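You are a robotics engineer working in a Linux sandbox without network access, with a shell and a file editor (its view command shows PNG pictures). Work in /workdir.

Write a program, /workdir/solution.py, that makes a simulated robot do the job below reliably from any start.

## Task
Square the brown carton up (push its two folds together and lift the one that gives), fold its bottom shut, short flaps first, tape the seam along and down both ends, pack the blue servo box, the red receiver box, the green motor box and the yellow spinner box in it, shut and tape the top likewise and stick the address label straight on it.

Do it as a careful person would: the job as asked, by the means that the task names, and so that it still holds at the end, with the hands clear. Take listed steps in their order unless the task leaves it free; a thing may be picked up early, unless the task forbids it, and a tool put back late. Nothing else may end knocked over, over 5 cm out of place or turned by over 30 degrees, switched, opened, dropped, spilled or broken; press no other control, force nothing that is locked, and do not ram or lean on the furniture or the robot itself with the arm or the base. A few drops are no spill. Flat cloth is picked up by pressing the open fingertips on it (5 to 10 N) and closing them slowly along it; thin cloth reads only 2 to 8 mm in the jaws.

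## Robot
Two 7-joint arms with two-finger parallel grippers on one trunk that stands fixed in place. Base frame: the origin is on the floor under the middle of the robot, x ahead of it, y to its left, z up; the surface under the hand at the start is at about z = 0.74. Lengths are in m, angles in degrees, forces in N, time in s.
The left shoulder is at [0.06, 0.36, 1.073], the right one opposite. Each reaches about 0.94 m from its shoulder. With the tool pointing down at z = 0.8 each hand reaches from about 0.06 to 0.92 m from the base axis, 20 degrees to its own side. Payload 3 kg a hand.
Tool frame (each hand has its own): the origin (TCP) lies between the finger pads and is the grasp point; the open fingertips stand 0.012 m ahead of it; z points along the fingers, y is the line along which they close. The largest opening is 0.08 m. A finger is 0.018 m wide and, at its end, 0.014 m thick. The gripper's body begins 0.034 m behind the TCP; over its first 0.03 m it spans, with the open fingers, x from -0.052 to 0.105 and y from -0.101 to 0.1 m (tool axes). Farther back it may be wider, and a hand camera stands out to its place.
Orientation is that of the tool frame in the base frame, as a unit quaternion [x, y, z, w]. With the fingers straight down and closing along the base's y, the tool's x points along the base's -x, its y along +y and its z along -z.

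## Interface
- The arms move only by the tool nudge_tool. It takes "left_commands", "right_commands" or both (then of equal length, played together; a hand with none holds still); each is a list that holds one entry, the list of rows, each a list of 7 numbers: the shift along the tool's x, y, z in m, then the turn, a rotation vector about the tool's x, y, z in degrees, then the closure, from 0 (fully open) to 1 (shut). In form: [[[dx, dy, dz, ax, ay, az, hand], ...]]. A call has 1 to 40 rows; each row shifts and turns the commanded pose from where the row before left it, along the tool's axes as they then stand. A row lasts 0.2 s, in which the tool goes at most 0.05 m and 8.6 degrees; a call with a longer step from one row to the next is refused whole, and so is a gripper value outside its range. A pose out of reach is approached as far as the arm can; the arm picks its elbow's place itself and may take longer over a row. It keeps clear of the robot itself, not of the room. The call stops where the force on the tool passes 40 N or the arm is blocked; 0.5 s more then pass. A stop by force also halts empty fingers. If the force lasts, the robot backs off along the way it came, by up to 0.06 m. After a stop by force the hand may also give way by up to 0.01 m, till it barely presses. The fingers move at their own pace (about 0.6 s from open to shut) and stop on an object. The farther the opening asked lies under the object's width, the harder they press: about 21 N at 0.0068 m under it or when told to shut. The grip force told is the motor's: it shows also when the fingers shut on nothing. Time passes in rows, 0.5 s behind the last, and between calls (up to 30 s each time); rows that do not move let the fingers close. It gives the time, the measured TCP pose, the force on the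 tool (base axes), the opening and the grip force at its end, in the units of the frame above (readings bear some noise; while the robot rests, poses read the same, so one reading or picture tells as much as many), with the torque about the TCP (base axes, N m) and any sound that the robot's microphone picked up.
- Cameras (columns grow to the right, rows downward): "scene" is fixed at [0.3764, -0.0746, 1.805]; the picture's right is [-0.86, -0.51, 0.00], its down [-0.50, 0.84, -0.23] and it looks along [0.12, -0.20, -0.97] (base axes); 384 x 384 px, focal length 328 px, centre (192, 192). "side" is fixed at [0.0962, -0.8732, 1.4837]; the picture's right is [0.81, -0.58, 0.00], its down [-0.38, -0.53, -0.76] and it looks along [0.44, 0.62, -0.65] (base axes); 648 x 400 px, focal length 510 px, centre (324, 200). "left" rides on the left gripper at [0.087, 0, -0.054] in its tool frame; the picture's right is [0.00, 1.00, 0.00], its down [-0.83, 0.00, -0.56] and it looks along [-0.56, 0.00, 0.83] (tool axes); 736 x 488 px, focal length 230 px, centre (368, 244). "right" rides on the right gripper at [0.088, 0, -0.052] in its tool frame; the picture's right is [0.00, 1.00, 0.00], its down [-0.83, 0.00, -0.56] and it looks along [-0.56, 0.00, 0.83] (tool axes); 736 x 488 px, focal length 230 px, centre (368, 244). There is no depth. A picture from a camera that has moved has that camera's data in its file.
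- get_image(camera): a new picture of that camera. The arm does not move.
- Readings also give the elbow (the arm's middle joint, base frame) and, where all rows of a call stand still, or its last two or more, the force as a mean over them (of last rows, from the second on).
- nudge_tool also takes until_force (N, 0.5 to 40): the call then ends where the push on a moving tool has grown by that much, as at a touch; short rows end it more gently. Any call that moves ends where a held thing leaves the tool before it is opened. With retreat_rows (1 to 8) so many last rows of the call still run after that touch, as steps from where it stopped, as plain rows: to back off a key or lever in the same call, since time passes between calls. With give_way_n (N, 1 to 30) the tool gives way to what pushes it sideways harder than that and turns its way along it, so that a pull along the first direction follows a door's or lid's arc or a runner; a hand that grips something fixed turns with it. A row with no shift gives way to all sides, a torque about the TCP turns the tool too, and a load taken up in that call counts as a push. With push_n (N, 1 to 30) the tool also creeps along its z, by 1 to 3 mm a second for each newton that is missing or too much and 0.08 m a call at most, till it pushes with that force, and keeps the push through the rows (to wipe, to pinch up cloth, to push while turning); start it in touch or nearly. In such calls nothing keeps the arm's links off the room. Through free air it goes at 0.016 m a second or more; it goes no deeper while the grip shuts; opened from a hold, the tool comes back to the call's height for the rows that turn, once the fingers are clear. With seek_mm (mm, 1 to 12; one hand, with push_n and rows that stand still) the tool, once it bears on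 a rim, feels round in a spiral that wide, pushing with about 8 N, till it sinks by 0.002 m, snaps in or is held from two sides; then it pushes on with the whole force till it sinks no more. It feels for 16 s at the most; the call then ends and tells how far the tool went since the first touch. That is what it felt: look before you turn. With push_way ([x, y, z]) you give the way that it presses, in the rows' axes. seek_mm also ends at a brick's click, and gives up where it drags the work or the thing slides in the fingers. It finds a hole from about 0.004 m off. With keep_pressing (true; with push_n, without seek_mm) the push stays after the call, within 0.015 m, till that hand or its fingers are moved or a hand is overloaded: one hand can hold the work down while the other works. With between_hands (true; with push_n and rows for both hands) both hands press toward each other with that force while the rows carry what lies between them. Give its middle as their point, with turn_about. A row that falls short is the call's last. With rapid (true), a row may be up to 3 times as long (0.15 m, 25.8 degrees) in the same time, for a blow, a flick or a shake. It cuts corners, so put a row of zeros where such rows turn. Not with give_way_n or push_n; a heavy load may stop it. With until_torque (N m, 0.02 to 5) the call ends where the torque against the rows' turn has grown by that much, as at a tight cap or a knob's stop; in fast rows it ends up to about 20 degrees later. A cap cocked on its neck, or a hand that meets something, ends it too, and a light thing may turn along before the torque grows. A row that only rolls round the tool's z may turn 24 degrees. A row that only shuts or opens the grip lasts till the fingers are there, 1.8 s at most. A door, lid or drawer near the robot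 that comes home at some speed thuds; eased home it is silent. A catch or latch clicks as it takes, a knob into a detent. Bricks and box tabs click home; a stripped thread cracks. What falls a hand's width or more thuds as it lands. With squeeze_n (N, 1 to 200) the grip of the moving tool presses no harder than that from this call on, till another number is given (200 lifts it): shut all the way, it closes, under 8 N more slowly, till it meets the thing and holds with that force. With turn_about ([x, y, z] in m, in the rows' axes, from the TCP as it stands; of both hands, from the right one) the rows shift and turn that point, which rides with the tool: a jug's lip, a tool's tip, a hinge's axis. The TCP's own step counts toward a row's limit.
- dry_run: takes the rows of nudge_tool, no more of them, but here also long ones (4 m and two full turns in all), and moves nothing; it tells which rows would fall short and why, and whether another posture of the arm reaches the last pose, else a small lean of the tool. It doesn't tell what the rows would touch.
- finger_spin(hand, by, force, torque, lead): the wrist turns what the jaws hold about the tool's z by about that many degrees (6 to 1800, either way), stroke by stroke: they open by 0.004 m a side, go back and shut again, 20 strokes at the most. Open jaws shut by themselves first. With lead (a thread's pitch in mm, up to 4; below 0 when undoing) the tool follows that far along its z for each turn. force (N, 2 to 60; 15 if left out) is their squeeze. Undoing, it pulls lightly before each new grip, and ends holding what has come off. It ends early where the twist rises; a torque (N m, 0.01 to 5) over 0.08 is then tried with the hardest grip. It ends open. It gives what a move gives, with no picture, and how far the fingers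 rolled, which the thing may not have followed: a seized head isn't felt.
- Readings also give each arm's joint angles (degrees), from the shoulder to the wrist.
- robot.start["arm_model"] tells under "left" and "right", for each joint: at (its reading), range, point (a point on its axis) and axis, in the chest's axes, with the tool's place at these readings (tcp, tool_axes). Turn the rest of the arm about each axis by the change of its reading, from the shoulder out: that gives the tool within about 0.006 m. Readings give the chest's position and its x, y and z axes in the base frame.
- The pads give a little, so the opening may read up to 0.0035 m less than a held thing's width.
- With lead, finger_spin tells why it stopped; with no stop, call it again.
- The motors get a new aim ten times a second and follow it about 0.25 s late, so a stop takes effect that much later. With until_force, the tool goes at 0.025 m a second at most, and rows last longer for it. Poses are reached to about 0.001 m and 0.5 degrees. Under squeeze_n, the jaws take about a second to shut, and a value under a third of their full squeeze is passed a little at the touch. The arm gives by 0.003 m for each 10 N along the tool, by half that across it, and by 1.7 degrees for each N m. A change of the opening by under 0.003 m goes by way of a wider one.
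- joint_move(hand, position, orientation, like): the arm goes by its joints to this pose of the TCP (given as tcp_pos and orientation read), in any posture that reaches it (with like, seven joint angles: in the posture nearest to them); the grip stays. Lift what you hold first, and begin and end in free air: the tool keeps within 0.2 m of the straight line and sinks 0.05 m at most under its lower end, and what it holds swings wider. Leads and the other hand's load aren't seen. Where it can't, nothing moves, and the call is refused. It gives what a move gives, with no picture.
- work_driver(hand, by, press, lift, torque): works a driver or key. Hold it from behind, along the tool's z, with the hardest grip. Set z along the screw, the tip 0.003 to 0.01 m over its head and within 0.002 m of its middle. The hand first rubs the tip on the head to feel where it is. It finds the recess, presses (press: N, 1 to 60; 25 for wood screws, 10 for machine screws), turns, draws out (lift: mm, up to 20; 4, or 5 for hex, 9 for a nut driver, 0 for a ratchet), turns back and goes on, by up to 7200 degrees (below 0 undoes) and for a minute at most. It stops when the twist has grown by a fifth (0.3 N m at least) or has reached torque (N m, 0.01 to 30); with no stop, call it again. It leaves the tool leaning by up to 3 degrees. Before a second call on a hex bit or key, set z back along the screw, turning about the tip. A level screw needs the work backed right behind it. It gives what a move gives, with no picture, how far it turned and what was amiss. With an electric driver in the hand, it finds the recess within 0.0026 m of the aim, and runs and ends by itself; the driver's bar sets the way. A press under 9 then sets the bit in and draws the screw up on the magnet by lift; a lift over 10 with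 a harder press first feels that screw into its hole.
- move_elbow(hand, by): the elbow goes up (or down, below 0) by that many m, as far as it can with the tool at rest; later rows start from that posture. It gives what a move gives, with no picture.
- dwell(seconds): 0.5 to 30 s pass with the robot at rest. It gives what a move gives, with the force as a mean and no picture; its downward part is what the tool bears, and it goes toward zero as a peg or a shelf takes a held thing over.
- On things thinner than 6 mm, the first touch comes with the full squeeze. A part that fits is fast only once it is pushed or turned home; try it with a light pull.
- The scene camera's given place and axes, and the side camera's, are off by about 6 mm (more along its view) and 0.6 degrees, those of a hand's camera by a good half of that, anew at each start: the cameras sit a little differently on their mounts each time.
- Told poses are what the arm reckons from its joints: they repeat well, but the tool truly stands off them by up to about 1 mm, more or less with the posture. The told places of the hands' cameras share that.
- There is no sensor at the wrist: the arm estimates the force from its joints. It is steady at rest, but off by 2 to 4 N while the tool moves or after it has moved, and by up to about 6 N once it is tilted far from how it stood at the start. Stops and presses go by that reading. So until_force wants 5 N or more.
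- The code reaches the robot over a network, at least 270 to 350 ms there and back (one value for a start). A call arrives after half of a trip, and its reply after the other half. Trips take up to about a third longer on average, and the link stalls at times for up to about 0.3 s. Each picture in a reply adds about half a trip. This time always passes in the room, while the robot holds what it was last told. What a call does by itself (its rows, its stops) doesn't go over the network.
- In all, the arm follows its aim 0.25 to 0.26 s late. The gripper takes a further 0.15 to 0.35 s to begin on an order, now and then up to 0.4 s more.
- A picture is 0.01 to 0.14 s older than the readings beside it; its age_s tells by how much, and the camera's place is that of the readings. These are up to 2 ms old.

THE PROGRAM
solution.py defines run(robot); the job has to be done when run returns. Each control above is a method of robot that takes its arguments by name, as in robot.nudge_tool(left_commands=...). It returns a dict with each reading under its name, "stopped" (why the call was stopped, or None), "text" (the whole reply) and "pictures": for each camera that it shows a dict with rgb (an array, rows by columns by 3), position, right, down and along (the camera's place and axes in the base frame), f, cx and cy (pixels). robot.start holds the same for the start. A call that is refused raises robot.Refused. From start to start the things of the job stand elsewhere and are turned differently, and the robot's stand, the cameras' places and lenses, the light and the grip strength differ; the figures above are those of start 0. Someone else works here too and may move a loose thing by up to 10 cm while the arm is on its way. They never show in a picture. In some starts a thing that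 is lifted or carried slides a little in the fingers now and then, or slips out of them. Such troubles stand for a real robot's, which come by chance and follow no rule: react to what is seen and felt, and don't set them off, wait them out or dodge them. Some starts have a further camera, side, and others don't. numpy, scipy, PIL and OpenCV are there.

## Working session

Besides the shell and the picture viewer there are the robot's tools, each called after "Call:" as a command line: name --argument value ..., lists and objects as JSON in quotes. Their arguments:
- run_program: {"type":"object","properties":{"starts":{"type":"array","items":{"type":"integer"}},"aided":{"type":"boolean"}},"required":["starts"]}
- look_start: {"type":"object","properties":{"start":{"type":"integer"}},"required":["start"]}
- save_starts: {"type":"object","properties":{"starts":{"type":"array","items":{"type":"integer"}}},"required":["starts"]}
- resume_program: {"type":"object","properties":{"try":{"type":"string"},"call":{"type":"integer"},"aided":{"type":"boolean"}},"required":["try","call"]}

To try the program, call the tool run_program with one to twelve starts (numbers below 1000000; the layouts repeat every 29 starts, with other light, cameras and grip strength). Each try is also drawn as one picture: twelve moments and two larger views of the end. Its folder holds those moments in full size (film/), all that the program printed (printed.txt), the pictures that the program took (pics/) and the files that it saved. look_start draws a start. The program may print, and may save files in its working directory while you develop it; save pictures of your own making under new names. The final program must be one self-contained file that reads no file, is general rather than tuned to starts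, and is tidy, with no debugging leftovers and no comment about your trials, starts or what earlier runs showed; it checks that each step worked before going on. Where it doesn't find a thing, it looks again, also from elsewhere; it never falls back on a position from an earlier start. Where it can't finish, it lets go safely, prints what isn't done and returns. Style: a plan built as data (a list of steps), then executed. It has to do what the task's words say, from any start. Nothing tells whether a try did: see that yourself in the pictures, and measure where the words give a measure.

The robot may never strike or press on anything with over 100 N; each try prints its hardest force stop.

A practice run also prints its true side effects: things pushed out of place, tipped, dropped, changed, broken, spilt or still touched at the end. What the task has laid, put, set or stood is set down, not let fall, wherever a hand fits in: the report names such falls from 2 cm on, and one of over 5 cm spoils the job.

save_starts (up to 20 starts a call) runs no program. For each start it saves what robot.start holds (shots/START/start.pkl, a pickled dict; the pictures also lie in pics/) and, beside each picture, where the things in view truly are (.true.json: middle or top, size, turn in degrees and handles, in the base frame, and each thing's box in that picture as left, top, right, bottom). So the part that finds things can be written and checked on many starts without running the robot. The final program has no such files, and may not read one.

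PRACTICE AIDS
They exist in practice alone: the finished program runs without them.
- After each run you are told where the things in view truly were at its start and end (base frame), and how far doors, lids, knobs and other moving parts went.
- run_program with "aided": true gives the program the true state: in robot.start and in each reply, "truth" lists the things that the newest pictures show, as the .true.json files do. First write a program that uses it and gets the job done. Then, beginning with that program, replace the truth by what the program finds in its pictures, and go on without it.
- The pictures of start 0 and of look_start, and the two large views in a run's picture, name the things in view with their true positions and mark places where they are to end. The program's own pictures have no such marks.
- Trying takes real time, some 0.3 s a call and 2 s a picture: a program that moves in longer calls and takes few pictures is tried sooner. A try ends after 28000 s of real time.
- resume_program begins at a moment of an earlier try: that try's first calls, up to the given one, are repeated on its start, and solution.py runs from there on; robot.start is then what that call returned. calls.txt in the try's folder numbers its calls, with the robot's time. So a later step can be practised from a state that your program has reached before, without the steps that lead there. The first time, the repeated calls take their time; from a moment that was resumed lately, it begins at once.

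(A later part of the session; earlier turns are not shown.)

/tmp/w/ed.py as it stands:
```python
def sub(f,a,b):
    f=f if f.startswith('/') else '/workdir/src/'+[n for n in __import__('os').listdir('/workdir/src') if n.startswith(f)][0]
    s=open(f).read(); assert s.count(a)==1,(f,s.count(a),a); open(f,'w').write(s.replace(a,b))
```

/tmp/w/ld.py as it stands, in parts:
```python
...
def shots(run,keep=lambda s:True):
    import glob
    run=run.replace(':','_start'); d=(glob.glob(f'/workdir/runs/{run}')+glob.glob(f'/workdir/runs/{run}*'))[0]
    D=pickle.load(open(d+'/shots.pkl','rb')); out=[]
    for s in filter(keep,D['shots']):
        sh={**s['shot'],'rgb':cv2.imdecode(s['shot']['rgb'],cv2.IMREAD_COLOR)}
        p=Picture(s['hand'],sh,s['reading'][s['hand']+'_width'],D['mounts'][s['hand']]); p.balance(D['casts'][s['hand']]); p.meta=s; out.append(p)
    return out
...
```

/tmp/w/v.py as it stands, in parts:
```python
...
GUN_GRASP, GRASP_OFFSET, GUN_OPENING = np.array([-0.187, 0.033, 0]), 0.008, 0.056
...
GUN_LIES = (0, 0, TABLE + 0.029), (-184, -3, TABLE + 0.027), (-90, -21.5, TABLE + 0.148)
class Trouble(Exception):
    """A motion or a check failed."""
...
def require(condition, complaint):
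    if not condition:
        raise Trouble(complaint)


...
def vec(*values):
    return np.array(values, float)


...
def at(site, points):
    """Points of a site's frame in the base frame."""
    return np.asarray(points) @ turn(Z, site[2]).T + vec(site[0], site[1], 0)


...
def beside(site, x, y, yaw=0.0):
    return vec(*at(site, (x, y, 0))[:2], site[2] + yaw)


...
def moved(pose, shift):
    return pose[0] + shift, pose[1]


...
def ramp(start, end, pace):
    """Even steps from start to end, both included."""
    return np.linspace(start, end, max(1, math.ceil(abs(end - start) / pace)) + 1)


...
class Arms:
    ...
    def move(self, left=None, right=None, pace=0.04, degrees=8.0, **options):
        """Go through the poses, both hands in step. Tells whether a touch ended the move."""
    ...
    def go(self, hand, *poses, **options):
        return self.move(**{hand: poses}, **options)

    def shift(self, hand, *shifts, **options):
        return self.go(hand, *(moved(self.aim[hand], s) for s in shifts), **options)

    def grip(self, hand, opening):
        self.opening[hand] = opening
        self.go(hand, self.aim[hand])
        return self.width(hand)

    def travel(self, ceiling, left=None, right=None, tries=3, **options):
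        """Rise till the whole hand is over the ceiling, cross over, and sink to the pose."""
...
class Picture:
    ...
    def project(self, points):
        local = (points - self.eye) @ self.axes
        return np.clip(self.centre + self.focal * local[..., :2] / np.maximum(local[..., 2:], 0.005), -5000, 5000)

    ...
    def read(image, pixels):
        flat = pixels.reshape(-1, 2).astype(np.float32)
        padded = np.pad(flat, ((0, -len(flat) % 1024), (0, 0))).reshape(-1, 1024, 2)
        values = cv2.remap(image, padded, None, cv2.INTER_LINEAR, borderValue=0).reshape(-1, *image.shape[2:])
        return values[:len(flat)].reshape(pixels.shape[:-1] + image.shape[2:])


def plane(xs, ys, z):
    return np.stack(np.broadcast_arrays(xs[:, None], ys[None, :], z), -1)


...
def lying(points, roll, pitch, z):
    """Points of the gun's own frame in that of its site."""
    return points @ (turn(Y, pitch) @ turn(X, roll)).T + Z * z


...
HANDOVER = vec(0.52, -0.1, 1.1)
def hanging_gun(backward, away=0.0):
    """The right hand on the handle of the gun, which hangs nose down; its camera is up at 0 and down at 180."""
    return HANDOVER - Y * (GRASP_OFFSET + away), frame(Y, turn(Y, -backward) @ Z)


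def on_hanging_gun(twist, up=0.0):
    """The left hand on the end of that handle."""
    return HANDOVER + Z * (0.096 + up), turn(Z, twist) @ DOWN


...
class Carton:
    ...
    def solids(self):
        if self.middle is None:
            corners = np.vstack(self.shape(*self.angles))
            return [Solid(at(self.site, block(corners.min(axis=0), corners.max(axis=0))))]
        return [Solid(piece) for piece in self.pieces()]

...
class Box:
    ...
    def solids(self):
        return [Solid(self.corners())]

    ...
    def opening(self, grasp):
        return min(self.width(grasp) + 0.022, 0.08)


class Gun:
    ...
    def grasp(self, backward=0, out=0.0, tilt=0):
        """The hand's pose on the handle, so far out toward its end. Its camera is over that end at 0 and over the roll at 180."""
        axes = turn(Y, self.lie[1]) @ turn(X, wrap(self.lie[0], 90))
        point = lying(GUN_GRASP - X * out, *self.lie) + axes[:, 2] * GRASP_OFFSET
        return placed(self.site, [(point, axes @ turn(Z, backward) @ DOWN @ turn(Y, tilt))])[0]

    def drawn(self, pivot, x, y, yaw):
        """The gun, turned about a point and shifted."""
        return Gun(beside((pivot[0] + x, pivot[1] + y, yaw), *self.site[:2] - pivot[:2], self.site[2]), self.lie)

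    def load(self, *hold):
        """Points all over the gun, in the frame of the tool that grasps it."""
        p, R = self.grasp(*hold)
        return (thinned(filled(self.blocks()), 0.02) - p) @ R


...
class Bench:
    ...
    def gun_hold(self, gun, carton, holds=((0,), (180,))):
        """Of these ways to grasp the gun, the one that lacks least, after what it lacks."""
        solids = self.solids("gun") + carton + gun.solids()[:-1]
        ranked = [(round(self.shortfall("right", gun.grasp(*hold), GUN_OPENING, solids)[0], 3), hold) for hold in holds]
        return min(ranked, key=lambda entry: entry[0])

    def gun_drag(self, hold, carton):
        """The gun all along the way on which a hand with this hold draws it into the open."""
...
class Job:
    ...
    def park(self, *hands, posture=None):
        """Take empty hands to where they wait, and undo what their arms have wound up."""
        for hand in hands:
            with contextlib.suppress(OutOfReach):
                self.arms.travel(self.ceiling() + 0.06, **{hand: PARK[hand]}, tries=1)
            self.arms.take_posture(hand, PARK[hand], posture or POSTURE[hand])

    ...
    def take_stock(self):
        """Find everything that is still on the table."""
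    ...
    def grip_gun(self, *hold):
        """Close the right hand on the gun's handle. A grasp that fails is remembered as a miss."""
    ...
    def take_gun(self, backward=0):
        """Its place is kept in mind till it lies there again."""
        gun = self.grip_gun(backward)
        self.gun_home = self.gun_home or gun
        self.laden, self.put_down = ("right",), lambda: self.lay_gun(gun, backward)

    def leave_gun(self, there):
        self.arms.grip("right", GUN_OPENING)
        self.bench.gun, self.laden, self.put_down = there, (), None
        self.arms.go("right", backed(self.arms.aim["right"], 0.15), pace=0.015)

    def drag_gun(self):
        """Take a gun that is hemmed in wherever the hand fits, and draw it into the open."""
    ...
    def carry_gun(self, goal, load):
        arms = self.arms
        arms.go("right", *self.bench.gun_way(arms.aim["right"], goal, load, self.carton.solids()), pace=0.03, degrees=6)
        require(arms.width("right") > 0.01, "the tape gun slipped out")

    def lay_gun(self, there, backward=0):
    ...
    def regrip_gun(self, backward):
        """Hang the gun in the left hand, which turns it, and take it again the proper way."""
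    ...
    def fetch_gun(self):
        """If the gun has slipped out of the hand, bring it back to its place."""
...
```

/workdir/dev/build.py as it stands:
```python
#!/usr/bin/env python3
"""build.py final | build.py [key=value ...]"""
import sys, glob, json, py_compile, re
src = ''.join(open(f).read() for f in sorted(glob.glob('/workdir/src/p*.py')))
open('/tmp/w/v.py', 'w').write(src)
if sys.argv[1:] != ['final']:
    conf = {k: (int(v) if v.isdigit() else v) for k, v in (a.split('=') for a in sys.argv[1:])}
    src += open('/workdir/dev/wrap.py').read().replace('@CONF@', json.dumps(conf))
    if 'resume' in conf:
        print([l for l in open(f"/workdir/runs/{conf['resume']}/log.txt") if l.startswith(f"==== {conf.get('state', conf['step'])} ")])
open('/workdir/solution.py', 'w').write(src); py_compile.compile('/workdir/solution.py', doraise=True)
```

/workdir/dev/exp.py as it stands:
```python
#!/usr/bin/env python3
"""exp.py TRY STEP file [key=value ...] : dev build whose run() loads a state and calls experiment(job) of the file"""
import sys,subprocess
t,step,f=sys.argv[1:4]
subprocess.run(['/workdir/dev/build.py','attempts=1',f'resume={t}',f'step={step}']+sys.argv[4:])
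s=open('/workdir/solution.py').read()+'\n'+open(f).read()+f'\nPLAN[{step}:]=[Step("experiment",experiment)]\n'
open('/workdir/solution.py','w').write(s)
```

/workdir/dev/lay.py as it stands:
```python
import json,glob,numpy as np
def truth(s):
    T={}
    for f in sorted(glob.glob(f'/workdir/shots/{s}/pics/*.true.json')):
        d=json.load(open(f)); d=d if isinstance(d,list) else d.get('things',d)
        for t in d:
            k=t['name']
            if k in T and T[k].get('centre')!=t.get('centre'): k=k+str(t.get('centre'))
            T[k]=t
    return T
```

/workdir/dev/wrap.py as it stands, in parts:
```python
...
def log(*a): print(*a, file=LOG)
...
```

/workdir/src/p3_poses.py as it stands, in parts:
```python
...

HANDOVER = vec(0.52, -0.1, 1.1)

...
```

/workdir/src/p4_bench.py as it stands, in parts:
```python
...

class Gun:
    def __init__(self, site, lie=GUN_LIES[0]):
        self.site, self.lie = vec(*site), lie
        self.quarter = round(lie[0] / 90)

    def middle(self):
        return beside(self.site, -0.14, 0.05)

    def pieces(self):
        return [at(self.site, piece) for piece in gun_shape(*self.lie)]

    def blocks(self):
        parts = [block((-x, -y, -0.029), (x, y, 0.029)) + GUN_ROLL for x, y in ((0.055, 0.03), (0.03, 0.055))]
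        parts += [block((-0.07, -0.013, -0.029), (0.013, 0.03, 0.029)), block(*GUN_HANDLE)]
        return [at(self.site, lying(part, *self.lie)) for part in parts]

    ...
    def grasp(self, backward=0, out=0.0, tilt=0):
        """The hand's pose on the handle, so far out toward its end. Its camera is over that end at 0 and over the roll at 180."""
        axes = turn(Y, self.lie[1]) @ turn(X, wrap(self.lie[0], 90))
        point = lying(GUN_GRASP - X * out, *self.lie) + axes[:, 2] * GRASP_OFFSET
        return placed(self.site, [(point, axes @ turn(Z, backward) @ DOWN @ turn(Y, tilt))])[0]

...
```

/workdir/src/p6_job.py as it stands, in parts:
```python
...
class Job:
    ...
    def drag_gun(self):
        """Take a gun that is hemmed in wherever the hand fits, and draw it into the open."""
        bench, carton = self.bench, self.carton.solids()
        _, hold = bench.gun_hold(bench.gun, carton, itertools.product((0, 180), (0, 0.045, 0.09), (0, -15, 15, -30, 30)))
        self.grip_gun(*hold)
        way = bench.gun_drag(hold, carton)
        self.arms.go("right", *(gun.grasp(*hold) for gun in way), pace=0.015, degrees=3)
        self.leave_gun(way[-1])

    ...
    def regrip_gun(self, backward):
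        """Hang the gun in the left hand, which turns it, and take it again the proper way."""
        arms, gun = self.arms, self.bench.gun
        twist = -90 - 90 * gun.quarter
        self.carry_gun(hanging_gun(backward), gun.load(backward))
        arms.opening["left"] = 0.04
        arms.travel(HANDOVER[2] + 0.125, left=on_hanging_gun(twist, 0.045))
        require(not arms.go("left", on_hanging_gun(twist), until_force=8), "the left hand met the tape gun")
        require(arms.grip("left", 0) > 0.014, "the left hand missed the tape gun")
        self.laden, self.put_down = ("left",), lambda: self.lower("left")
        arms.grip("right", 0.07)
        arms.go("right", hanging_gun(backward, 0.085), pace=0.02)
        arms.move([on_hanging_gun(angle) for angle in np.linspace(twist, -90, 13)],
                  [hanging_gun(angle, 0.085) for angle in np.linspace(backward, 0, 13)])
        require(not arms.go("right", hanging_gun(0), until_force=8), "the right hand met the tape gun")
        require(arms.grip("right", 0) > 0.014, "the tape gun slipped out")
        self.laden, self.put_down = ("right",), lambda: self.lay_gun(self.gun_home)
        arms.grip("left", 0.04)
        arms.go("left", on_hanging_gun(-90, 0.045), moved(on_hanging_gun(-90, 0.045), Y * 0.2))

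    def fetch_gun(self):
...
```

```bash
cd /tmp/w; cat > x1.py <<'E'
def experiment(job):
    arms, bench = job.arms, job.bench
    job.park('left')
    def fetch():
        job.take_stock()
        job.fetch_gun()
    def twist(*quarters):
        for q in quarters:
            bench.gun = Gun(bench.gun.site); bench.gun.quarter = q
            job.regrip_gun(0)
    log('#### wrong side')
    job.take_gun(); home = job.gun_home
    twist(-2)
    job.lay_gun(Gun(beside(home.site, 0, 0.066), GUN_LIES[1]))
    fetch()
    log('#### on back')
    job.take_gun(); home = job.gun_home
    twist(-1, -2)
    job.lay_gun(Gun(beside(home.site, -0.02, 0.033), GUN_LIES[2]))
    fetch()
    log('#### backward')
    job.take_gun(); home = job.gun_home
    job.lay_gun(home.drawn(home.grasp()[0], 0.04, -0.04, 120))
    job.take_stock(); job.park('left')
    job.take_gun(180); job.regrip_gun(180); job.lay_gun(job.gun_home)
    log('#### drag')
    job.gun_home = bench.gun
    hold = 0, 0.09, -30
    job.grip_gun(*hold)
    way = [bench.gun.drawn(bench.gun.grasp(*hold)[0], 0.0, 0.1 * k, -15 * k) for k in np.arange(1, 7) / 6]
    arms.go("right", *(gun.grasp(*hold) for gun in way), pace=0.015, degrees=3)
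    job.leave_gun(way[-1])
    job.take_stock()
    log('hold', bench.gun_hold(bench.gun, job.carton.solids()))
    job.park('left'); job.drag_gun(); job.fetch_gun()
E
/workdir/dev/exp.py 058_start27 8 x1.py
```

```text
['==== 8 tape the bottom after call 154 cpu 31\n', '==== 8 tape the bottom after call 249 cpu 46\n', '==== 8 tape the bottom after call 348 cpu 60\n', '==== 8 tape the bottom after call 447 cpu 74\n', '==== 8 tape the bottom after call 546 cpu 88\n']
```

Call:
resume_program --try "058_start27" --call 154 --aided true

```text
start 27: the program ran to its end; ended at 485 s after 28 calls; force stops 0; side effects: none; picture: runs/070_start27/film.png
truly, at the start (base frame, m): brown carton middle [0.507, -0.287, 0.742], turned -83.0 degrees; blue servo box middle [0.55, -0.107, 0.754], turned 169.0 degrees; brown carton inside top [0.463, -0.292, 0.818], turned -83.0 degrees; red receiver box middle [0.779, 0.005, 0.752], turned 6.0 degrees; green motor box middle [0.655, -0.074, 0.76], turned -168.0 degrees; yellow spinner box middle [0.458, -0.037, 0.758], turned -170.0 degrees; address label middle [0.774, -0.12, 0.815], turned -97.0 degrees; brown carton left bottom flap middle [0.419, -0.266, 0.748], turned to 0.0 degrees (shut 90.0, open 0.0); brown carton front bottom flap middle [0.419, -0.297, 0.742], turned to 0.0 degrees (shut 90.0, open 0.0); brown carton left wall middle [0.504, -0.257, 0.748], turned to 2.0 degrees (shut 90.0, open 0.0); brown carton back bottom flap middle [0.436, -0.446, 0.751], turned to 0.0 degrees (shut 90.0, open 0.0); grey sock middle [0.561, 0.13, 0.769], its own corners (two of the hem, then the upper outer ends) [[0.535, 0.095, 0.745], [0.59, 0.147, 0.749], [0.548, 0.166, 0.75], [0.593, 0.171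, 0.75]], the middle of its top edge [0.559, 0.091, 0.775], 21% lying open; brown carton back wall middle [0.524, -0.435, 0.751], turned to 178.0 degrees (shut 90.0, open 0.0); brown carton right bottom flap middle [0.443, -0.475, 0.744], turned to -0.0 degrees (shut 90.0, open 0.0); brown carton left top flap middle [0.588, -0.247, 0.748], turned to 0.0 degrees (shut 90.0, open 0.0); yellow polishing cloth middle [0.383, 0.151, 0.763], its own corners [[0.462, 0.175, 0.743], [0.442, 0.101, 0.75], [0.401, 0.096, 0.741], [0.357, 0.234, 0.742]], 22% lying open
truly, at the end (base frame, m): brown carton middle [0.52, -0.251, 0.866], turned -167.0 degrees; blue servo box middle [0.627, 0.038, 0.754], turned -174.0 degrees; brown carton inside top [0.537, -0.326, 0.911], turned -167.0 degrees; red receiver box middle [0.735, 0.001, 0.752], turned 0.0 degrees; green motor box middle [0.702, -0.081, 0.76], turned 130.0 degrees; yellow spinner box middle [0.458, -0.037, 0.758], turned -170.0 degrees; address label middle [0.774, -0.12, 0.815], turned -97.0 degrees; brown carton back bottom flap middle [0.541, -0.373, 0.94], turned to 52.3 degrees (shut 90.0, open 0.0); brown carton back wall middle [0.548, -0.402, 0.866], turned to 92.6 degrees (shut 90.0, open 0.0); brown carton right bottom flap middle [0.467, -0.343, 0.913], turned to 90.0 degrees (shut 90.0, open 0.0); brown carton right wall middle [0.43, -0.35, 0.866], turned to 87.4 degrees (shut 90.0, open 0.0); brown carton front bottom flap middle [0.527, -0.28, 0.941], turned to 51.8 degrees (shut 90.0, open 0.0); yellow polishing cloth middle [0.383, 0.151, 0.763], its own corners [[0.462, 0.175, 0.743], [0.442, 0.101, 0.75], [0.401, 0.096, 0.741], [0.357, 0.234, 0.742]], 22% lying open; brown carton left bottom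 flap middle [0.601, -0.31, 0.914], turned to 88.8 degrees (shut 90.0, open 0.0); brown carton back top flap middle [0.548, -0.402, 0.778], turned to 0.8 degrees (shut 90.0, open 0.0); brown carton right top flap middle [0.43, -0.35, 0.782], turned to -0.0 degrees (shut 90.0, open 0.0)
truly, parts that move: brown carton left bottom flap turns from 90 (shut) to 0 (open) degrees: 0 at the start, 0 to 88.8 on the way, 88.8 at the end; brown carton front bottom flap turns from 90 (shut) to 0 (open) degrees: 0 at the start, 0 to 52 on the way, 51.8 at the end; brown carton left wall turns from 90 (shut) to 0 (open) degrees: 2 at the start, 2 to 87.8 on the way, 87.4 at the end; brown carton back bottom flap turns from 90 (shut) to 0 (open) degrees: 0 at the start, 0 to 52.5 on the way, 52.3 at the end; brown carton back wall turns from 90 (shut) to 0 (open) degrees: 178 at the start, 92.2 to 178 on the way, 92.6 at the end; brown carton right bottom flap turns from 90 (shut) to 0 (open) degrees: -0 at the start, -0 to 90.1 on the way, 90 at the end; brown carton left top flap turns from 90 (shut) to 0 (open) degrees: 0 at the start, 0 to 0 on the way, -0 at the end; brown carton right wall turns from 90 (shut) to 0 (open) degrees: 87.8 at the start, 87.4 to 87.8 on the way, 87.4 at the end
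While trying to experiment: the right hand met the tape gun
Not done: experiment
```

```bash
cd /tmp/w; cat > s <<'E'
#!/bin/bash
grep -vE "take_stock|see_carton|draw_off|look_over|SLIDE${2:+|$2}" /workdir/runs/${1/:/_start}/log.txt | sed -E 's/ (B|F|L|R)[btw]=-?[0-9]+//g; s/; the commanded.*one//; s/feeder.*//; s/ nudge//; s/\(the readings.*stop\)//; s/ \|L 3[45].,3[45].,1[01].. [^|]*\|/ |/' | cut -c1-${W:-230}
E
chmod +x s; ./s 070:27
```

```text
==== 8 experiment after call 154 cpu 0
[155]  t398 |L 349,350,1101 F-1,-3,-0 w79.4 q-15,-52,14,156,11,75,-9 ## add[774,-120,815 y-97 t0] blu[618,15,754 y-180 t0] C[533,-225,866 y-175 t90] gre[655,-74,760 y-168 t0] red[735,1,752 y0 t0] yel[458,-37,758 y-170 t0] 
[156] joint  t399 |R 580,-413,1106 F2,0,-2 w79.6 q-11,-2,2,115,10,73,-125
#### wrong side
[157] grip_gun:1779 t405 |R 450,-620,1099 F0,0,-1 w79.6 q-35,-15,1,130,0,64,-34 ## gun[566,-613,769 y-5 t0] 
[158] joint grip_gun:1779 t407 |R 450,-620,1100 F-0,-1,-0 w79.6 q-0,-18,-31,130,-10,65,-26
[159] grip_gun:1782 t411 |R 518,-626,938 F0,-0,-0 w55.7 q0,9,-31,130,7,42,-31
   FIT gun 702,-675 -4.6 q0.78 d 0,-0 0.1
[161] home_in:1462 t413 |R 518,-627,837 F-1,-1,-0 w55.7 q-4,22,-25,131,18,30,-39
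   FIT gun 702,-675 -4.7 q0.74 d 0,0 -0.1
[163] home_in:1462 t417 |R 519,-627,777 F-1,-0,1 w55.7 q-7,31,-20,128,26,25,-44
[164] grip_gun:1785 t419 |R 518,-627,777 F-1,0,0 w22.0 q-7,31,-20,129,26,24,-44 ## gun[566,-613,769 y-4 t0] 
[165] carry_gun:1811 t424 |R 520,-367,1100 F1,-2,-10 w22.0 q3,-10,-19,129,40,79,17 ## gun[563,-377,1078 y-37 t45] 
[166] carry_gun:1811 t429 |R 520,-108,1100 F2,-3,-10 w22.0 q16,-0,-9,137,95,85,42 ## gun[538,-100,1055 y-1 t90] 
[167] regrip_gun:1830 t436 |L 520,-100,1241 F-2,0,-1 w39.6 q-90,-59,75,63,66,115,108 ## gun[538,-100,1055 y40 t90] 
[168] regrip_gun:1831 t439 |L 520,-100,1196 F-2,-1,1 w39.6 q-85,-63,75,72,67,110,105
[169] regrip_gun:1832 t440 |L 520,-100,1196 F-2,-0,1 w22.0 q-85,-63,75,72,67,110,105 ## gun[538,-100,1055 y53 t90] 
[170] regrip_gun:1834 t442 |R 520,-108,1100 F3,-1,-4 w70.4 q16,-0,-9,137,95,86,43 ## gun[537,-100,1054 y134 t90] 
[171] regrip_gun:1835 t444 |R 520,-194,1100 F2,-0,-5 w70.4 q9,-0,-15,138,86,94,43
[172] regrip_gun:1836 t451 |L 520,-100,1196 F-2,-1,-1 w22.0 q-83,-48,91,74,49,100,-70 |R 520,-193,1100 F4,-2,-4 w70.4 q9,-0,-15,138,86,94,43 ## gun[504,-99,1055 y33 t90] 
[173] regrip_gun:1838 t455 |R 520,-128,1100 F2,-1,-7 w70.4 q14,-0,-10,138,92,88,43 STOP stopped in row 3 (right hand): the force on the tool changed by as much as was asked; the commanded pose now lies on the row's line, as far al
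   TROUBLE Trouble('the right hand met the tape gun')
   peak 11 
==== 99 let go after call 173 cpu 1
[174] let_go:1965 t456 |L 521,-98,1196 F-1,0,-0 w22.0 q-83,-48,91,74,48,100,-70 |R 520,-129,1100 F2,-1,-7 w70.4 q14,-0,-10,138,93,88,43 ## gun[504,-79,1056 y87 t83] 
[178] lower:1646 t473 |L 520,-97,1034 F-1,-1,-0 w22.0 q-76,-55,96,94,55,82,-76 STOP stopped in row 5 (left hand): the force on the tool changed by as much as was asked; the commanded pose now lies on the row's line, as far along a
   peak 8 
```

```bash
cd /tmp/w; cat > t1.py <<'E'
from ld import *
P=shots('058:22',lambda s: s['n'] in (608,619,621))
g=Gun((0.472,-0.518,55.8),(-184,-3,0.767))
ims=[]
for p in P:
    for zz in (-0.027,):
        xs,ys=np.arange(-0.32,0.04,0.0005),np.arange(-0.04,0.13,0.0005)
        pts=at(g.site,lying(plane(xs,ys,zz),*g.lie))
        im=p.read(p.rgb,p.project(pts)).astype(np.uint8).transpose(1,0,2).copy()
        for x in np.arange(-0.3,0.03,0.02): im[:,int(round((x+0.32)/0.0005))][::4]=(0,255,255)
        for y in np.arange(-0.02,0.13,0.02): im[int(round((y+0.04)/0.0005))][::4]=(0,255,255)
        im[:,640]=(0,0,255); im[80]=(0,0,255)
        ims.append(im)
cv2.imwrite('o.png',np.vstack(ims)[...,::-1])
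E
python3 t1.py
```

```text
(no output)
```

View /tmp/w/o.png

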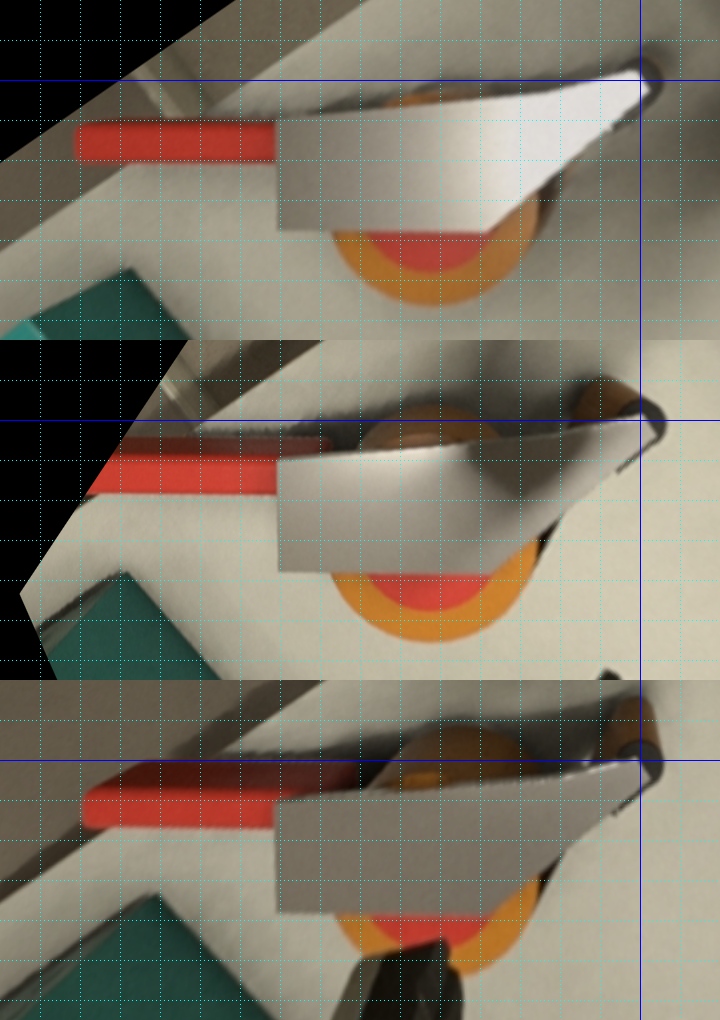

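```bash
cd /tmp/w; cat > e1.py <<'E'
from ed import sub
sub('p4','''class Gun:
    def __init__(self, site, lie=GUN_LIES[0]):
        self.site, self.lie = vec(*site), lie
        self.quarter = round(lie[0] / 90)
''','''class Gun:
    """The tape gun. Unless it lies on its proper side, its side plate makes the fingers take it farther out."""

    def __init__(self, site, lie=GUN_LIES[0]):
        self.site, self.lie = vec(*site), lie
        self.quarter = round(lie[0] / 90)
        self.out = 0.016 if self.quarter else 0.0
''')
sub('p4','lying(GUN_GRASP - X * out, *self.lie)','lying(GUN_GRASP - X * (self.out + out), *self.lie)')
sub('p6','(0, 0.045, 0.09), (0, -15','(0, 0.04, 0.075), (0, -15')
sub('p3','HANDOVER = vec(0.52, -0.1, 1.1)','HANDOVER = vec(0.52, -0.07, 1.08)')
sub('p6','''        twist = -90 - 90 * gun.quarter
        self.carry_gun(hanging_gun(backward), gun.load(backward))
        arms.opening["left"] = 0.04
        arms.travel(HANDOVER[2] + 0.125, left=on_hanging_gun(twist, 0.045))
        require(not arms.go("left", on_hanging_gun(twist), until_force=8), "the left hand met the tape gun")
''','''        twist = 90 + 90 * gun.quarter
        self.carry_gun(moved(hanging_gun(backward), Z * gun.out), gun.load(backward))
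        arms.opening["left"] = 0.05
        arms.travel(HANDOVER[2] + 0.135, left=on_hanging_gun(90, 0.045))
        require(not arms.go("left", on_hanging_gun(90), until_force=8), "the left hand met the tape gun")
''')
sub('p6','''        arms.go("right", hanging_gun(backward, 0.085), pace=0.02)
        arms.move([on_hanging_gun(angle) for angle in np.linspace(twist, -90, 13)],
''','''        arms.shift("right", Y * -0.085, pace=0.02)
        arms.move([on_hanging_gun(angle) for angle in np.linspace(90, twist, 13)],
''')
sub('p6','''        arms.grip("left", 0.04)
        arms.go("left", on_hanging_gun(-90, 0.045), moved(on_hanging_gun(-90, 0.045), Y * 0.2))
''','''        arms.grip("left", 0.05)
        arms.shift("left", Z * 0.045, vec(0, 0.2, 0.045))
''')
E
python3 e1.py; python3 - <<'E'
s=open('/tmp/w/x1.py').read()
s=s.replace('''            bench.gun = Gun(bench.gun.site); bench.gun.quarter = q
            job.regrip_gun(0)
''','''            bench.gun = Gun(bench.gun.site); bench.gun.quarter = q; bench.gun.out = 0.016 * (n > 0)
            real = globals()['hanging_gun']; calls = []
            def fake(*a):
                calls.append(1); return moved(real(*a), Z * 0.016 * (len(calls) > 1))
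            globals()['hanging_gun'] = fake
            job.regrip_gun(0)
            globals()['hanging_gun'] = real
''').replace('for q in quarters:','for n, q in enumerate(quarters):').replace('0, 0.09, -30','0, 0.075, -30')
open('/tmp/w/x1.py','w').write(s)
E
/workdir/dev/exp.py 058_start27 8 x1.py >/dev/null
```

```text
(no output)
```

Call:
resume_program --try "058_start27" --call 154 --aided true

```text
start 27: the program ran to its end; ended at 494 s after 32 calls; force stops 0; side effects: none; picture: runs/071_start27/film.png
truly, at the start (base frame, m): brown carton middle [0.507, -0.287, 0.742], turned -83.0 degrees; blue servo box middle [0.55, -0.107, 0.754], turned 169.0 degrees; brown carton inside top [0.463, -0.292, 0.818], turned -83.0 degrees; red receiver box middle [0.779, 0.005, 0.752], turned 6.0 degrees; green motor box middle [0.655, -0.074, 0.76], turned -168.0 degrees; yellow spinner box middle [0.458, -0.037, 0.758], turned -170.0 degrees; address label middle [0.774, -0.12, 0.815], turned -97.0 degrees; brown carton left bottom flap middle [0.419, -0.266, 0.748], turned to 0.0 degrees (shut 90.0, open 0.0); brown carton front bottom flap middle [0.419, -0.297, 0.742], turned to 0.0 degrees (shut 90.0, open 0.0); brown carton left wall middle [0.504, -0.257, 0.748], turned to 2.0 degrees (shut 90.0, open 0.0); brown carton back bottom flap middle [0.436, -0.446, 0.751], turned to 0.0 degrees (shut 90.0, open 0.0); grey sock middle [0.561, 0.13, 0.769], its own corners (two of the hem, then the upper outer ends) [[0.535, 0.095, 0.745], [0.59, 0.147, 0.749], [0.548, 0.166, 0.75], [0.593, 0.171, 0.75]], the middle of its top edge [0.559, 0.091, 0.775], 21% lying open; brown carton back wall middle [0.524, -0.435, 0.751],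 turned to 178.0 degrees (shut 90.0, open 0.0); brown carton right bottom flap middle [0.443, -0.475, 0.744], turned to -0.0 degrees (shut 90.0, open 0.0); brown carton left top flap middle [0.588, -0.247, 0.748], turned to 0.0 degrees (shut 90.0, open 0.0); yellow polishing cloth middle [0.383, 0.151, 0.763], its own corners [[0.462, 0.175, 0.743], [0.442, 0.101, 0.75], [0.401, 0.096, 0.741], [0.357, 0.234, 0.742]], 22% lying open
truly, at the end (base frame, m): brown carton middle [0.533, -0.225, 0.866], turned -175.0 degrees; blue servo box middle [0.618, 0.015, 0.754], turned -180.0 degrees; brown carton inside top [0.539, -0.301, 0.911], turned -175.0 degrees; red receiver box middle [0.735, 0.001, 0.752], turned 0.0 degrees; green motor box middle [0.655, -0.074, 0.76], turned -168.0 degrees; yellow spinner box middle [0.458, -0.037, 0.758], turned -170.0 degrees; address label middle [0.774, -0.12, 0.815], turned -97.0 degrees; brown carton back bottom flap middle [0.537, -0.348, 0.94], turned to 52.5 degrees (shut 90.0, open 0.0); brown carton back wall middle [0.54, -0.379, 0.866], turned to 92.2 degrees (shut 90.0, open 0.0); brown carton right bottom flap middle [0.468, -0.309, 0.913], turned to 90.1 degrees (shut 90.0, open 0.0); red tape gun middle [0.566, -0.531, 0.767], turned -13.0 degrees; brown carton right wall middle [0.43, -0.31, 0.866], turned to 87.8 degrees (shut 90.0, open 0.0); yellow polishing cloth middle [0.383, 0.151, 0.763], its own corners [[0.462, 0.175, 0.743], [0.442, 0.101, 0.75], [0.401, 0.096, 0.741], [0.357, 0.234, 0.742]], 22% lying open; brown carton left bottom flap middle [0.605, -0.295, 0.914], turned to 88.6 degrees (shut 90.0, open 0.0); brown carton front bottom flap middle [0.535, -0.255, 0.941], turned to 52.0 degrees (shut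 90.0, open 0.0); brown carton back top flap middle [0.54, -0.378, 0.778], turned to 0.3 degrees (shut 90.0, open 0.0)
truly, parts that move: brown carton left bottom flap turns from 90 (shut) to 0 (open) degrees: 0 at the start, 0 to 88.6 on the way, 88.6 at the end; brown carton front bottom flap turns from 90 (shut) to 0 (open) degrees: 0 at the start, 0 to 52 on the way, 52 at the end; brown carton left wall turns from 90 (shut) to 0 (open) degrees: 2 at the start, 2 to 87.8 on the way, 87.8 at the end; brown carton back bottom flap turns from 90 (shut) to 0 (open) degrees: 0 at the start, 0 to 52.5 on the way, 52.5 at the end; brown carton back wall turns from 90 (shut) to 0 (open) degrees: 178 at the start, 92.2 to 178 on the way, 92.2 at the end; brown carton right bottom flap turns from 90 (shut) to 0 (open) degrees: -0 at the start, -0 to 90.1 on the way, 90.1 at the end; brown carton left top flap turns from 90 (shut) to 0 (open) degrees: 0 at the start, 0 to 0 on the way, -0 at the end; brown carton right wall turns from 90 (shut) to 0 (open) degrees: 87.8 at the start, 87.8 to 87.8 on the way, 87.8 at the end
While trying to experiment: stopped in row 20 (right hand): the held thing left the tool; the commanded pose is now the measured one
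Not done: experiment
```

```bash
cd /tmp/w; ./s 071:27 'grip_gun:17(79|8[0-2])' | sed -E 's/ q[-0-9,]{10,}//g'
```

```text
==== 8 experiment after call 154 cpu 0
[155]  t398 |L 349,350,1101 F-1,-3,-0 w79.4 ## add[774,-120,815 y-97 t0] blu[618,15,754 y-180 t0] C[533,-225,866 y-175 t90] gre[655,-74,760 y-168 t0] red[735,1,752 y0 t0] yel[458,-37,758 y-170 t0] 
[156] joint  t399 |R 580,-413,1106 F1,0,-2 w79.6
#### wrong side
[159] grip_gun:1785 t411 |R 518,-627,938 F0,-0,0 w55.7
   FIT gun 702,-675 -4.6 q0.76 d 0,-0 0.2
[161] home_in:1465 t413 |R 518,-628,837 F-1,-1,-0 w55.7
   FIT gun 703,-675 -4.6 q0.73 d 0,0 -0.0
[163] home_in:1465 t417 |R 519,-627,777 F0,-1,1 w55.7
[164] grip_gun:1788 t419 |R 519,-627,777 F0,-1,-1 w22.0 ## gun[566,-613,769 y-4 t0] 
[165] carry_gun:1814 t424 |R 520,-352,1110 F-0,-2,-10 w22.0 ## gun[563,-362,1089 y-37 t45] 
[166] carry_gun:1814 t430 |R 520,-78,1080 F2,-3,-9 w22.0 ## gun[538,-69,1035 y-17 t90] 
[167] regrip_gun:1833 t436 |L 520,-70,1221 F-2,0,0 w49.5 ## gun[538,-70,1035 y61 t90] 
[168] regrip_gun:1834 t439 |L 520,-70,1176 F-1,-1,1 w49.5 ## gun[538,-70,1035 y62 t90] 
[169] regrip_gun:1835 t441 |L 520,-70,1176 F-2,-0,1 w22.0 ## gun[538,-70,1035 y86 t90] 
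[170] regrip_gun:1837 t443 |R 521,-78,1080 F2,-2,-6 w69.5 ## gun[538,-70,1034 y110 t90] 
[171] regrip_gun:1838 t445 |R 521,-164,1081 F2,-2,-5 w69.5 ## gun[538,-70,1034 y109 t90] 
[172] regrip_gun:1839 t451 |L 520,-70,1176 F-2,-2,-1 w22.0 |R 520,-163,1096 F3,-2,-5 w69.5 ## gun[503,-70,1035 y-4 t90] 
[173] regrip_gun:1841 t456 |R 520,-78,1096 F1,-2,-5 w69.5 ## gun[503,-70,1035 y-5 t90] 
[174] regrip_gun:1842 t458 |R 520,-78,1096 F1,-1,-6 w22.0 ## gun[503,-70,1035 y-7 t90] 
[175] regrip_gun:1844 t460 |L 520,-70,1176 F-2,-0,0 w49.9 ## gun[503,-70,1035 y-15 t90] 
[176] regrip_gun:1845 t462 |L 519,130,1221 F-2,-1,-0 w49.9 ## gun[503,-70,1035 y52 t90] 
[177] carry_gun:1814 t468 |R 511,-351,1100 F-1,-2,-8 w22.0 ## gun[541,-387,1056 y-38 t137] 
[178] carry_gun:1814 t472 |R 504,-602,827 F-0,-0,-2 w0.0 STOP stopped in row 20 (right hand): the held thing left the tool <heard: thud> ## gun[566,-531,767 y-13 t176] 
   TROUBLE Trouble('stopped in row 20 (right hand): the held thing left the tool')
   peak 11 
==== 99 let go after call 178 cpu 1
[179] let_go:1968 t474 |L 520,130,1221 F-1,-0,-1 w49.9 |R 504,-602,828 F-1,0,0 w0.0
   peak 4 
```

```bash
cd /tmp/w; cat > t1.py <<'E'
import pickle,glob,re,numpy as np
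for d in sorted(glob.glob('/workdir/runs/05[0-8]_start*'))+['/workdir/runs/066_start22']:
    try: D=pickle.load(open(d+'/shots.pkl','rb'))
    except Exception: continue
    f=[(s['reading']['right_grasp_force'],s['reading']['right_width']) for s in D['shots'] if 0.018<s['reading']['right_width']<0.024 and s['reading']['right_grasp_force']>5]
    L=open(d+'/log.txt').read()
    sl=[tuple(map(float,m)) for m in re.findall(r'SLIDE red (\S+),(\S+) (\S+) q',L)]
    if f: print(d[-11:],len(f)//16,'force',np.round(np.median(f,0),4),'left tool',L.count('TROUBLE Trouble(\'stopped in row')and len(re.findall('STOP.*held thing',L)),'slipped',L.count('slipped out'),'max slide',sl and np.abs(sl).max(0))
E
python3 t1.py
```

```text
053_start10 0 force [3.38e+01 2.19e-02] left tool 0 slipped 0 max slide []
/056_start8 0 force [2.61e+01 2.19e-02] left tool 0 slipped 0 max slide []
057_start14 1 force [3.69e+01 2.18e-02] left tool 0 slipped 0 max slide [6.4 3.3 2.7]
057_start19 1 force [3.0e+01 2.2e-02] left tool 0 slipped 0 max slide [6.8 4.7 2.6]
/057_start4 2 force [4.00e+01 2.19e-02] left tool 0 slipped 0 max slide [4.2 3.  0.9]
/057_start8 3 force [2.60e+01 2.19e-02] left tool 0 slipped 0 max slide [5.3 3.  6.3]
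058_start12 2 force [3.70e+01 2.18e-02] left tool 0 slipped 0 max slide [2.5 2.  0.8]
058_start17 2 force [2.90e+01 2.18e-02] left tool 0 slipped 0 max slide [1.3 1.7 3.9]
058_start22 2 force [3.19e+01 2.18e-02] left tool 2 slipped 0 max slide [2.5 2.8 1.7]
058_start25 2 force [4.09e+01 2.19e-02] left tool 0 slipped 0 max slide [2.2 1.8 0.8]
058_start27 3 force [3.0e+01 2.2e-02] left tool 0 slipped 0 max slide [2.1 3.3 5.6]
/058_start3 1 force [4.00e+01 2.19e-02] left tool 1 slipped 0 max slide [1.2 2.7 2.3]
066_start22 1 force [3.19e+01 2.18e-02] left tool 2 slipped 1 max slide [2.3 1.8 0.7]
```

```bash
cd /tmp/w; /workdir/dev/exp.py 058_start25 8 x1.py
```

```text
['==== 8 tape the bottom after call 107 cpu 18\n']
```

Call:
resume_program --try "058_start25" --call 107 --aided true

```text
start 25: the program ran to its end; ended at 422 s after 58 calls; force stops 1, the hardest at 40 N; side effects: none; picture: runs/072_start25/film.png
truly, at the start (base frame, m): brown carton middle [0.734, -0.263, 0.742], turned -77.0 degrees; blue servo box middle [0.561, -0.169, 0.754], turned -17.0 degrees; brown carton inside top [0.691, -0.274, 0.818], turned -77.0 degrees; red receiver box middle [0.734, -0.078, 0.752], turned 61.0 degrees; green motor box middle [0.646, -0.105, 0.76], turned 180.0 degrees; yellow spinner box middle [0.823, 0.005, 0.758], turned 123.0 degrees; address label middle [0.877, -0.129, 0.815], turned -72.0 degrees; brown carton back bottom flap middle [0.682, -0.43, 0.751], turned to 0.0 degrees (shut 90.0, open 0.0); yellow polishing cloth middle [0.483, 0.151, 0.763], its own corners [[0.562, 0.175, 0.743], [0.542, 0.101, 0.75], [0.501, 0.096, 0.741], [0.457, 0.234, 0.742]], 22% lying open; brown carton front bottom flap middle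 [0.648, -0.284, 0.742], turned to 0.0 degrees (shut 90.0, open 0.0); brown carton left bottom flap middle [0.645, -0.253, 0.748], turned to 0.0 degrees (shut 90.0, open 0.0); brown carton back wall middle [0.769, -0.409, 0.751], turned to 178.0 degrees (shut 90.0, open 0.0); brown carton left wall middle [0.727, -0.234, 0.748], turned to 2.0 degrees (shut 90.0, open 0.0); grey sock middle [0.661, 0.13, 0.769], its own corners (two of the hem, then the upper outer ends) [[0.635, 0.095, 0.745], [0.69, 0.147, 0.749], [0.648, 0.166, 0.75], [0.693, 0.171, 0.75]], the middle of its top edge [0.659, 0.091, 0.775], 21% lying open; brown carton back top flap middle [0.855, -0.389, 0.751], turned to 0.0 degrees (shut 90.0, open 0.0); red tape gun middle [0.704, -0.701, 0.769], turned -2.0 degrees
truly, at the end (base frame, m): brown carton middle [0.567, -0.236, 0.866], turned 180.0 degrees; blue servo box middle [0.666, -0.009, 0.754], turned -1.0 degrees; brown carton inside top [0.567, -0.312, 0.911], turned 180.0 degrees; red receiver box middle [0.734, -0.078, 0.752], turned 61.0 degrees; green motor box middle [0.646, -0.105, 0.76], turned 180.0 degrees; yellow spinner box middle [0.768, 0.006, 0.758], turned 90.0 degrees; address label middle [0.877, -0.129, 0.815], turned -72.0 degrees; brown carton back bottom flap middle [0.56, -0.359, 0.94], turned to 52.4 degrees (shut 90.0, open 0.0); brown carton back wall middle [0.56, -0.389, 0.866], turned to 92.4 degrees (shut 90.0, open 0.0); brown carton right bottom flap middle [0.495, -0.314, 0.914], turned to 89.0 degrees (shut 90.0, open 0.0); brown carton right wall middle [0.457, -0.312, 0.866], turned to 87.6 degrees (shut 90.0, open 0.0); brown carton left bottom flap middle [0.632, -0.311, 0.914], turned to 89.3 degrees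 (shut 90.0, open 0.0); brown carton front bottom flap middle [0.567, -0.266, 0.94], turned to 52.4 degrees (shut 90.0, open 0.0); brown carton back top flap middle [0.56, -0.389, 0.778], turned to 0.6 degrees (shut 90.0, open 0.0); yellow polishing cloth middle [0.483, 0.151, 0.763], its own corners [[0.562, 0.175, 0.743], [0.542, 0.101, 0.75], [0.501, 0.096, 0.741], [0.457, 0.234, 0.742]], 22% lying open; brown carton right top flap middle [0.457, -0.312, 0.782], turned to -0.0 degrees (shut 90.0, open 0.0)
truly, parts that move: brown carton back bottom flap turns from 90 (shut) to 0 (open) degrees: 0 at the start, 0 to 90.3 on the way, 52.4 at the end; brown carton front bottom flap turns from 90 (shut) to 0 (open) degrees: 0 at the start, -0.1 to 90.3 on the way, 52.4 at the end; brown carton left bottom flap turns from 90 (shut) to 0 (open) degrees: 0 at the start, 0 to 151.4 on the way, 89.3 at the end; brown carton back wall turns from 90 (shut) to 0 (open) degrees: 178 at the start, 45 to 178 on the way, 92.4 at the end; brown carton left wall turns from 90 (shut) to 0 (open) degrees: 2 at the start, 2 to 135 on the way, 87.6 at the end; brown carton back top flap turns from 90 (shut) to 0 (open) degrees: 0 at the start, 0 to 0.6 on the way, 0.6 at the end; brown carton left top flap turns from 90 (shut) to 0 (open) degrees: 0 at the start, 0 to 0 on the way, 0 at the end; brown carton front top flap turns from 90 (shut) to 0 (open) degrees: 0 at the start, 0 to 1.8 on the way, 1 at the end
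While trying to experiment: stopped in row 4 (right hand): the force on the tool passed its limit at 40 N (the readings are from after the stop); the commanded pose is now the measured one
Not done: experiment
```

```bash
cd /tmp/w; ./s 072:25 'grip_gun:178[0-5]|regrip_gun:18(33|37|38|44|45)|fetch_gun' | sed -E 's/ q[-0-9,]{10,}//g'
```

```text
==== 8 experiment after call 107 cpu 1
[108]  t275 |L 350,350,1099 F2,0,2 w80.0 ## add[877,-129,815 y-72 t0] blu[666,-9,754 y-1 t0] C[567,-236,866 y180 t90] gre[646,-105,760 y180 t0] red[734,-78,752 y61 t0] yel[768,6,758 y90 t0] 
[109] joint  t277 |R 606,-424,1106 F0,0,1 w80.0
#### wrong side
   FIT gun 845,-755 -1.5 q0.71 d -0,-1 -0.0
[114] home_in:1465 t290 |R 660,-718,838 F0,2,0 w56.0
   FIT gun 844,-756 -1.7 q0.71 d -1,-1 -0.2
[116] home_in:1465 t293 |R 658,-717,777 F2,1,1 w56.0
[117] grip_gun:1788 t295 |R 658,-717,777 F2,2,1 w21.9 ## gun[704,-702,769 y-1 t0] 
[118] carry_gun:1814 t300 |R 590,-398,1099 F0,-0,-3 w21.9 ## gun[634,-407,1079 y-36 t45] 
[119] carry_gun:1814 t305 |R 522,-78,1081 F2,-0,-1 w21.9 ## gun[539,-70,1036 y-88 t90] 
[121] regrip_gun:1834 t315 |L 520,-70,1176 F1,1,1 w50.0 ## gun[539,-70,1035 y-88 t90] 
[122] regrip_gun:1835 t317 |L 521,-70,1176 F4,2,1 w21.9 ## gun[539,-70,1035 y-42 t90] 
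[125] regrip_gun:1839 t327 |L 520,-70,1176 F1,1,1 w21.9 |R 522,-163,1097 F1,-1,2 w69.6 ## gun[503,-72,1035 y49 t90] 
[126] regrip_gun:1841 t331 |R 521,-78,1096 F2,-2,3 w69.6 ## gun[503,-72,1035 y46 t90] 
[127] regrip_gun:1842 t333 |R 521,-78,1096 F0,-1,3 w21.9 ## gun[504,-72,1035 y18 t90] 
[130] carry_gun:1814 t344 |R 584,-412,1076 F1,-0,-2 w21.9 ## gun[618,-451,1036 y-36 t139] 
[131] carry_gun:1814 t349 |R 640,-716,797 F0,2,-4 w21.9 ## gun[702,-736,795 y-2 t175] 
[132] lay_gun:1822 t351 |R 640,-716,769 F1,1,1 w21.9 ## gun[701,-737,767 y-2 t175] 
[133] leave_gun:1799 t354 |R 640,-716,768 F2,1,0 w55.9 ## gun[700,-737,767 y-2 t176] 
[134] leave_gun:1801 t357 |R 633,-706,916 F0,1,-0 w55.9
   STOCK front 0.448 mat 0.076 leaflet 0.908 carton 563,-313,-1 gun 845,-695,-3 [-184.      -3.       0.767] 
   FIT gun 844,-696 -3.0 q0.57 d -0,-1 -0.4
[153] home_in:1465 t396 |R 637,-714,827 F1,1,1 w55.9
   FIT gun 844,-694 -2.4 q0.51 d 0,3 0.6
[155] home_in:1465 t400 |R 640,-717,766 F1,2,1 w55.9
[156] grip_gun:1788 t402 |R 640,-717,766 F1,2,1 w21.9 ## gun[700,-738,768 y-2 t175] 
[157] drag_gun:1809 t404 |R 654,-733,766 F1,1,-1 w21.9 STOP stopped in row 4 (right hand): the force on the tool passed its limit at 40 N  ## gun[716,-749,768 y2 t174] 
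   TROUBLE Trouble('stopped in row 4 (right hand): the force on the tool passed its limit at 40 N ; the commanded pose is n
   peak 5 
==== 99 let go after call 157 cpu 6
[158] let_go:1968 t406 |R 654,-733,766 F0,1,-1 w21.9
   peak 2 
```

```bash
cd /tmp/w; cat > e1.py <<'E'
from ed import sub
sub('p4','for y in ramp(-0.06, -0.3, 0.06)','for y in ramp(0.12, -0.24, 0.06)')
sub('p6','''    def drag_gun(self):
        """Take a gun that is hemmed in wherever the hand fits, and draw it into the open."""
        bench, carton = self.bench, self.carton.solids()
        _, hold = bench.gun_hold(bench.gun, carton, itertools.product((0, 180), (0, 0.04, 0.075), (0, -15, 15, -30, 30)))
        self.grip_gun(*hold)
        way = bench.gun_drag(hold, carton)
        self.arms.go("right", *(gun.grasp(*hold) for gun in way), pace=0.015, degrees=3)
        self.leave_gun(way[-1])
''','''    def drag_gun(self, hold):
        """Draw a gun that is hemmed in out into the open."""
        self.grip_gun(*hold)
        way = self.bench.gun_drag(hold, self.carton.solids())
        require(not self.arms.go("right", *(gun.grasp(*hold) for gun in way), degrees=3, until_force=15), "the tape gun is caught")
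        self.leave_gun(way[-1])
''')
sub('p6','''        if bench.gun_hold(gun, self.carton.solids())[0] > 0.002:
            self.drag_gun()
        _, (backward,) = bench.gun_hold(bench.gun, self.carton.solids())
''','''        least, hold = bench.gun_hold(gun, carton, itertools.product((0, 180), (0, 0.04, 0.075), (0, -15, 15, -30, 30)))
        if bench.gun_hold(gun, carton)[0] > least + 0.003:
            self.drag_gun(hold)
        _, (backward,) = bench.gun_hold(bench.gun, carton)
''')
sub('p6','''        bench, gun = self.bench, self.bench.gun
        if not self.gun_home''','''        bench, gun, carton = self.bench, self.bench.gun, self.carton.solids()
        if not self.gun_home''')
E
python3 e1.py; python3 - <<'E'
s=open('/tmp/w/x1.py').read()
s=s.replace("job.drag_gun();","job.drag_gun(hold);").replace("beside(home.site, 0, 0.066)","beside(home.site, -0.05, 0.14)").replace("beside(home.site, -0.02, 0.033)","beside(home.site, -0.05, 0.1)").replace("0.04, -0.04, 120","0.0, 0.04, 120")
open('/tmp/w/x1.py','w').write(s)
E
/workdir/dev/exp.py 058_start25 8 x1.py
```

```text
['==== 8 tape the bottom after call 107 cpu 18\n']
```

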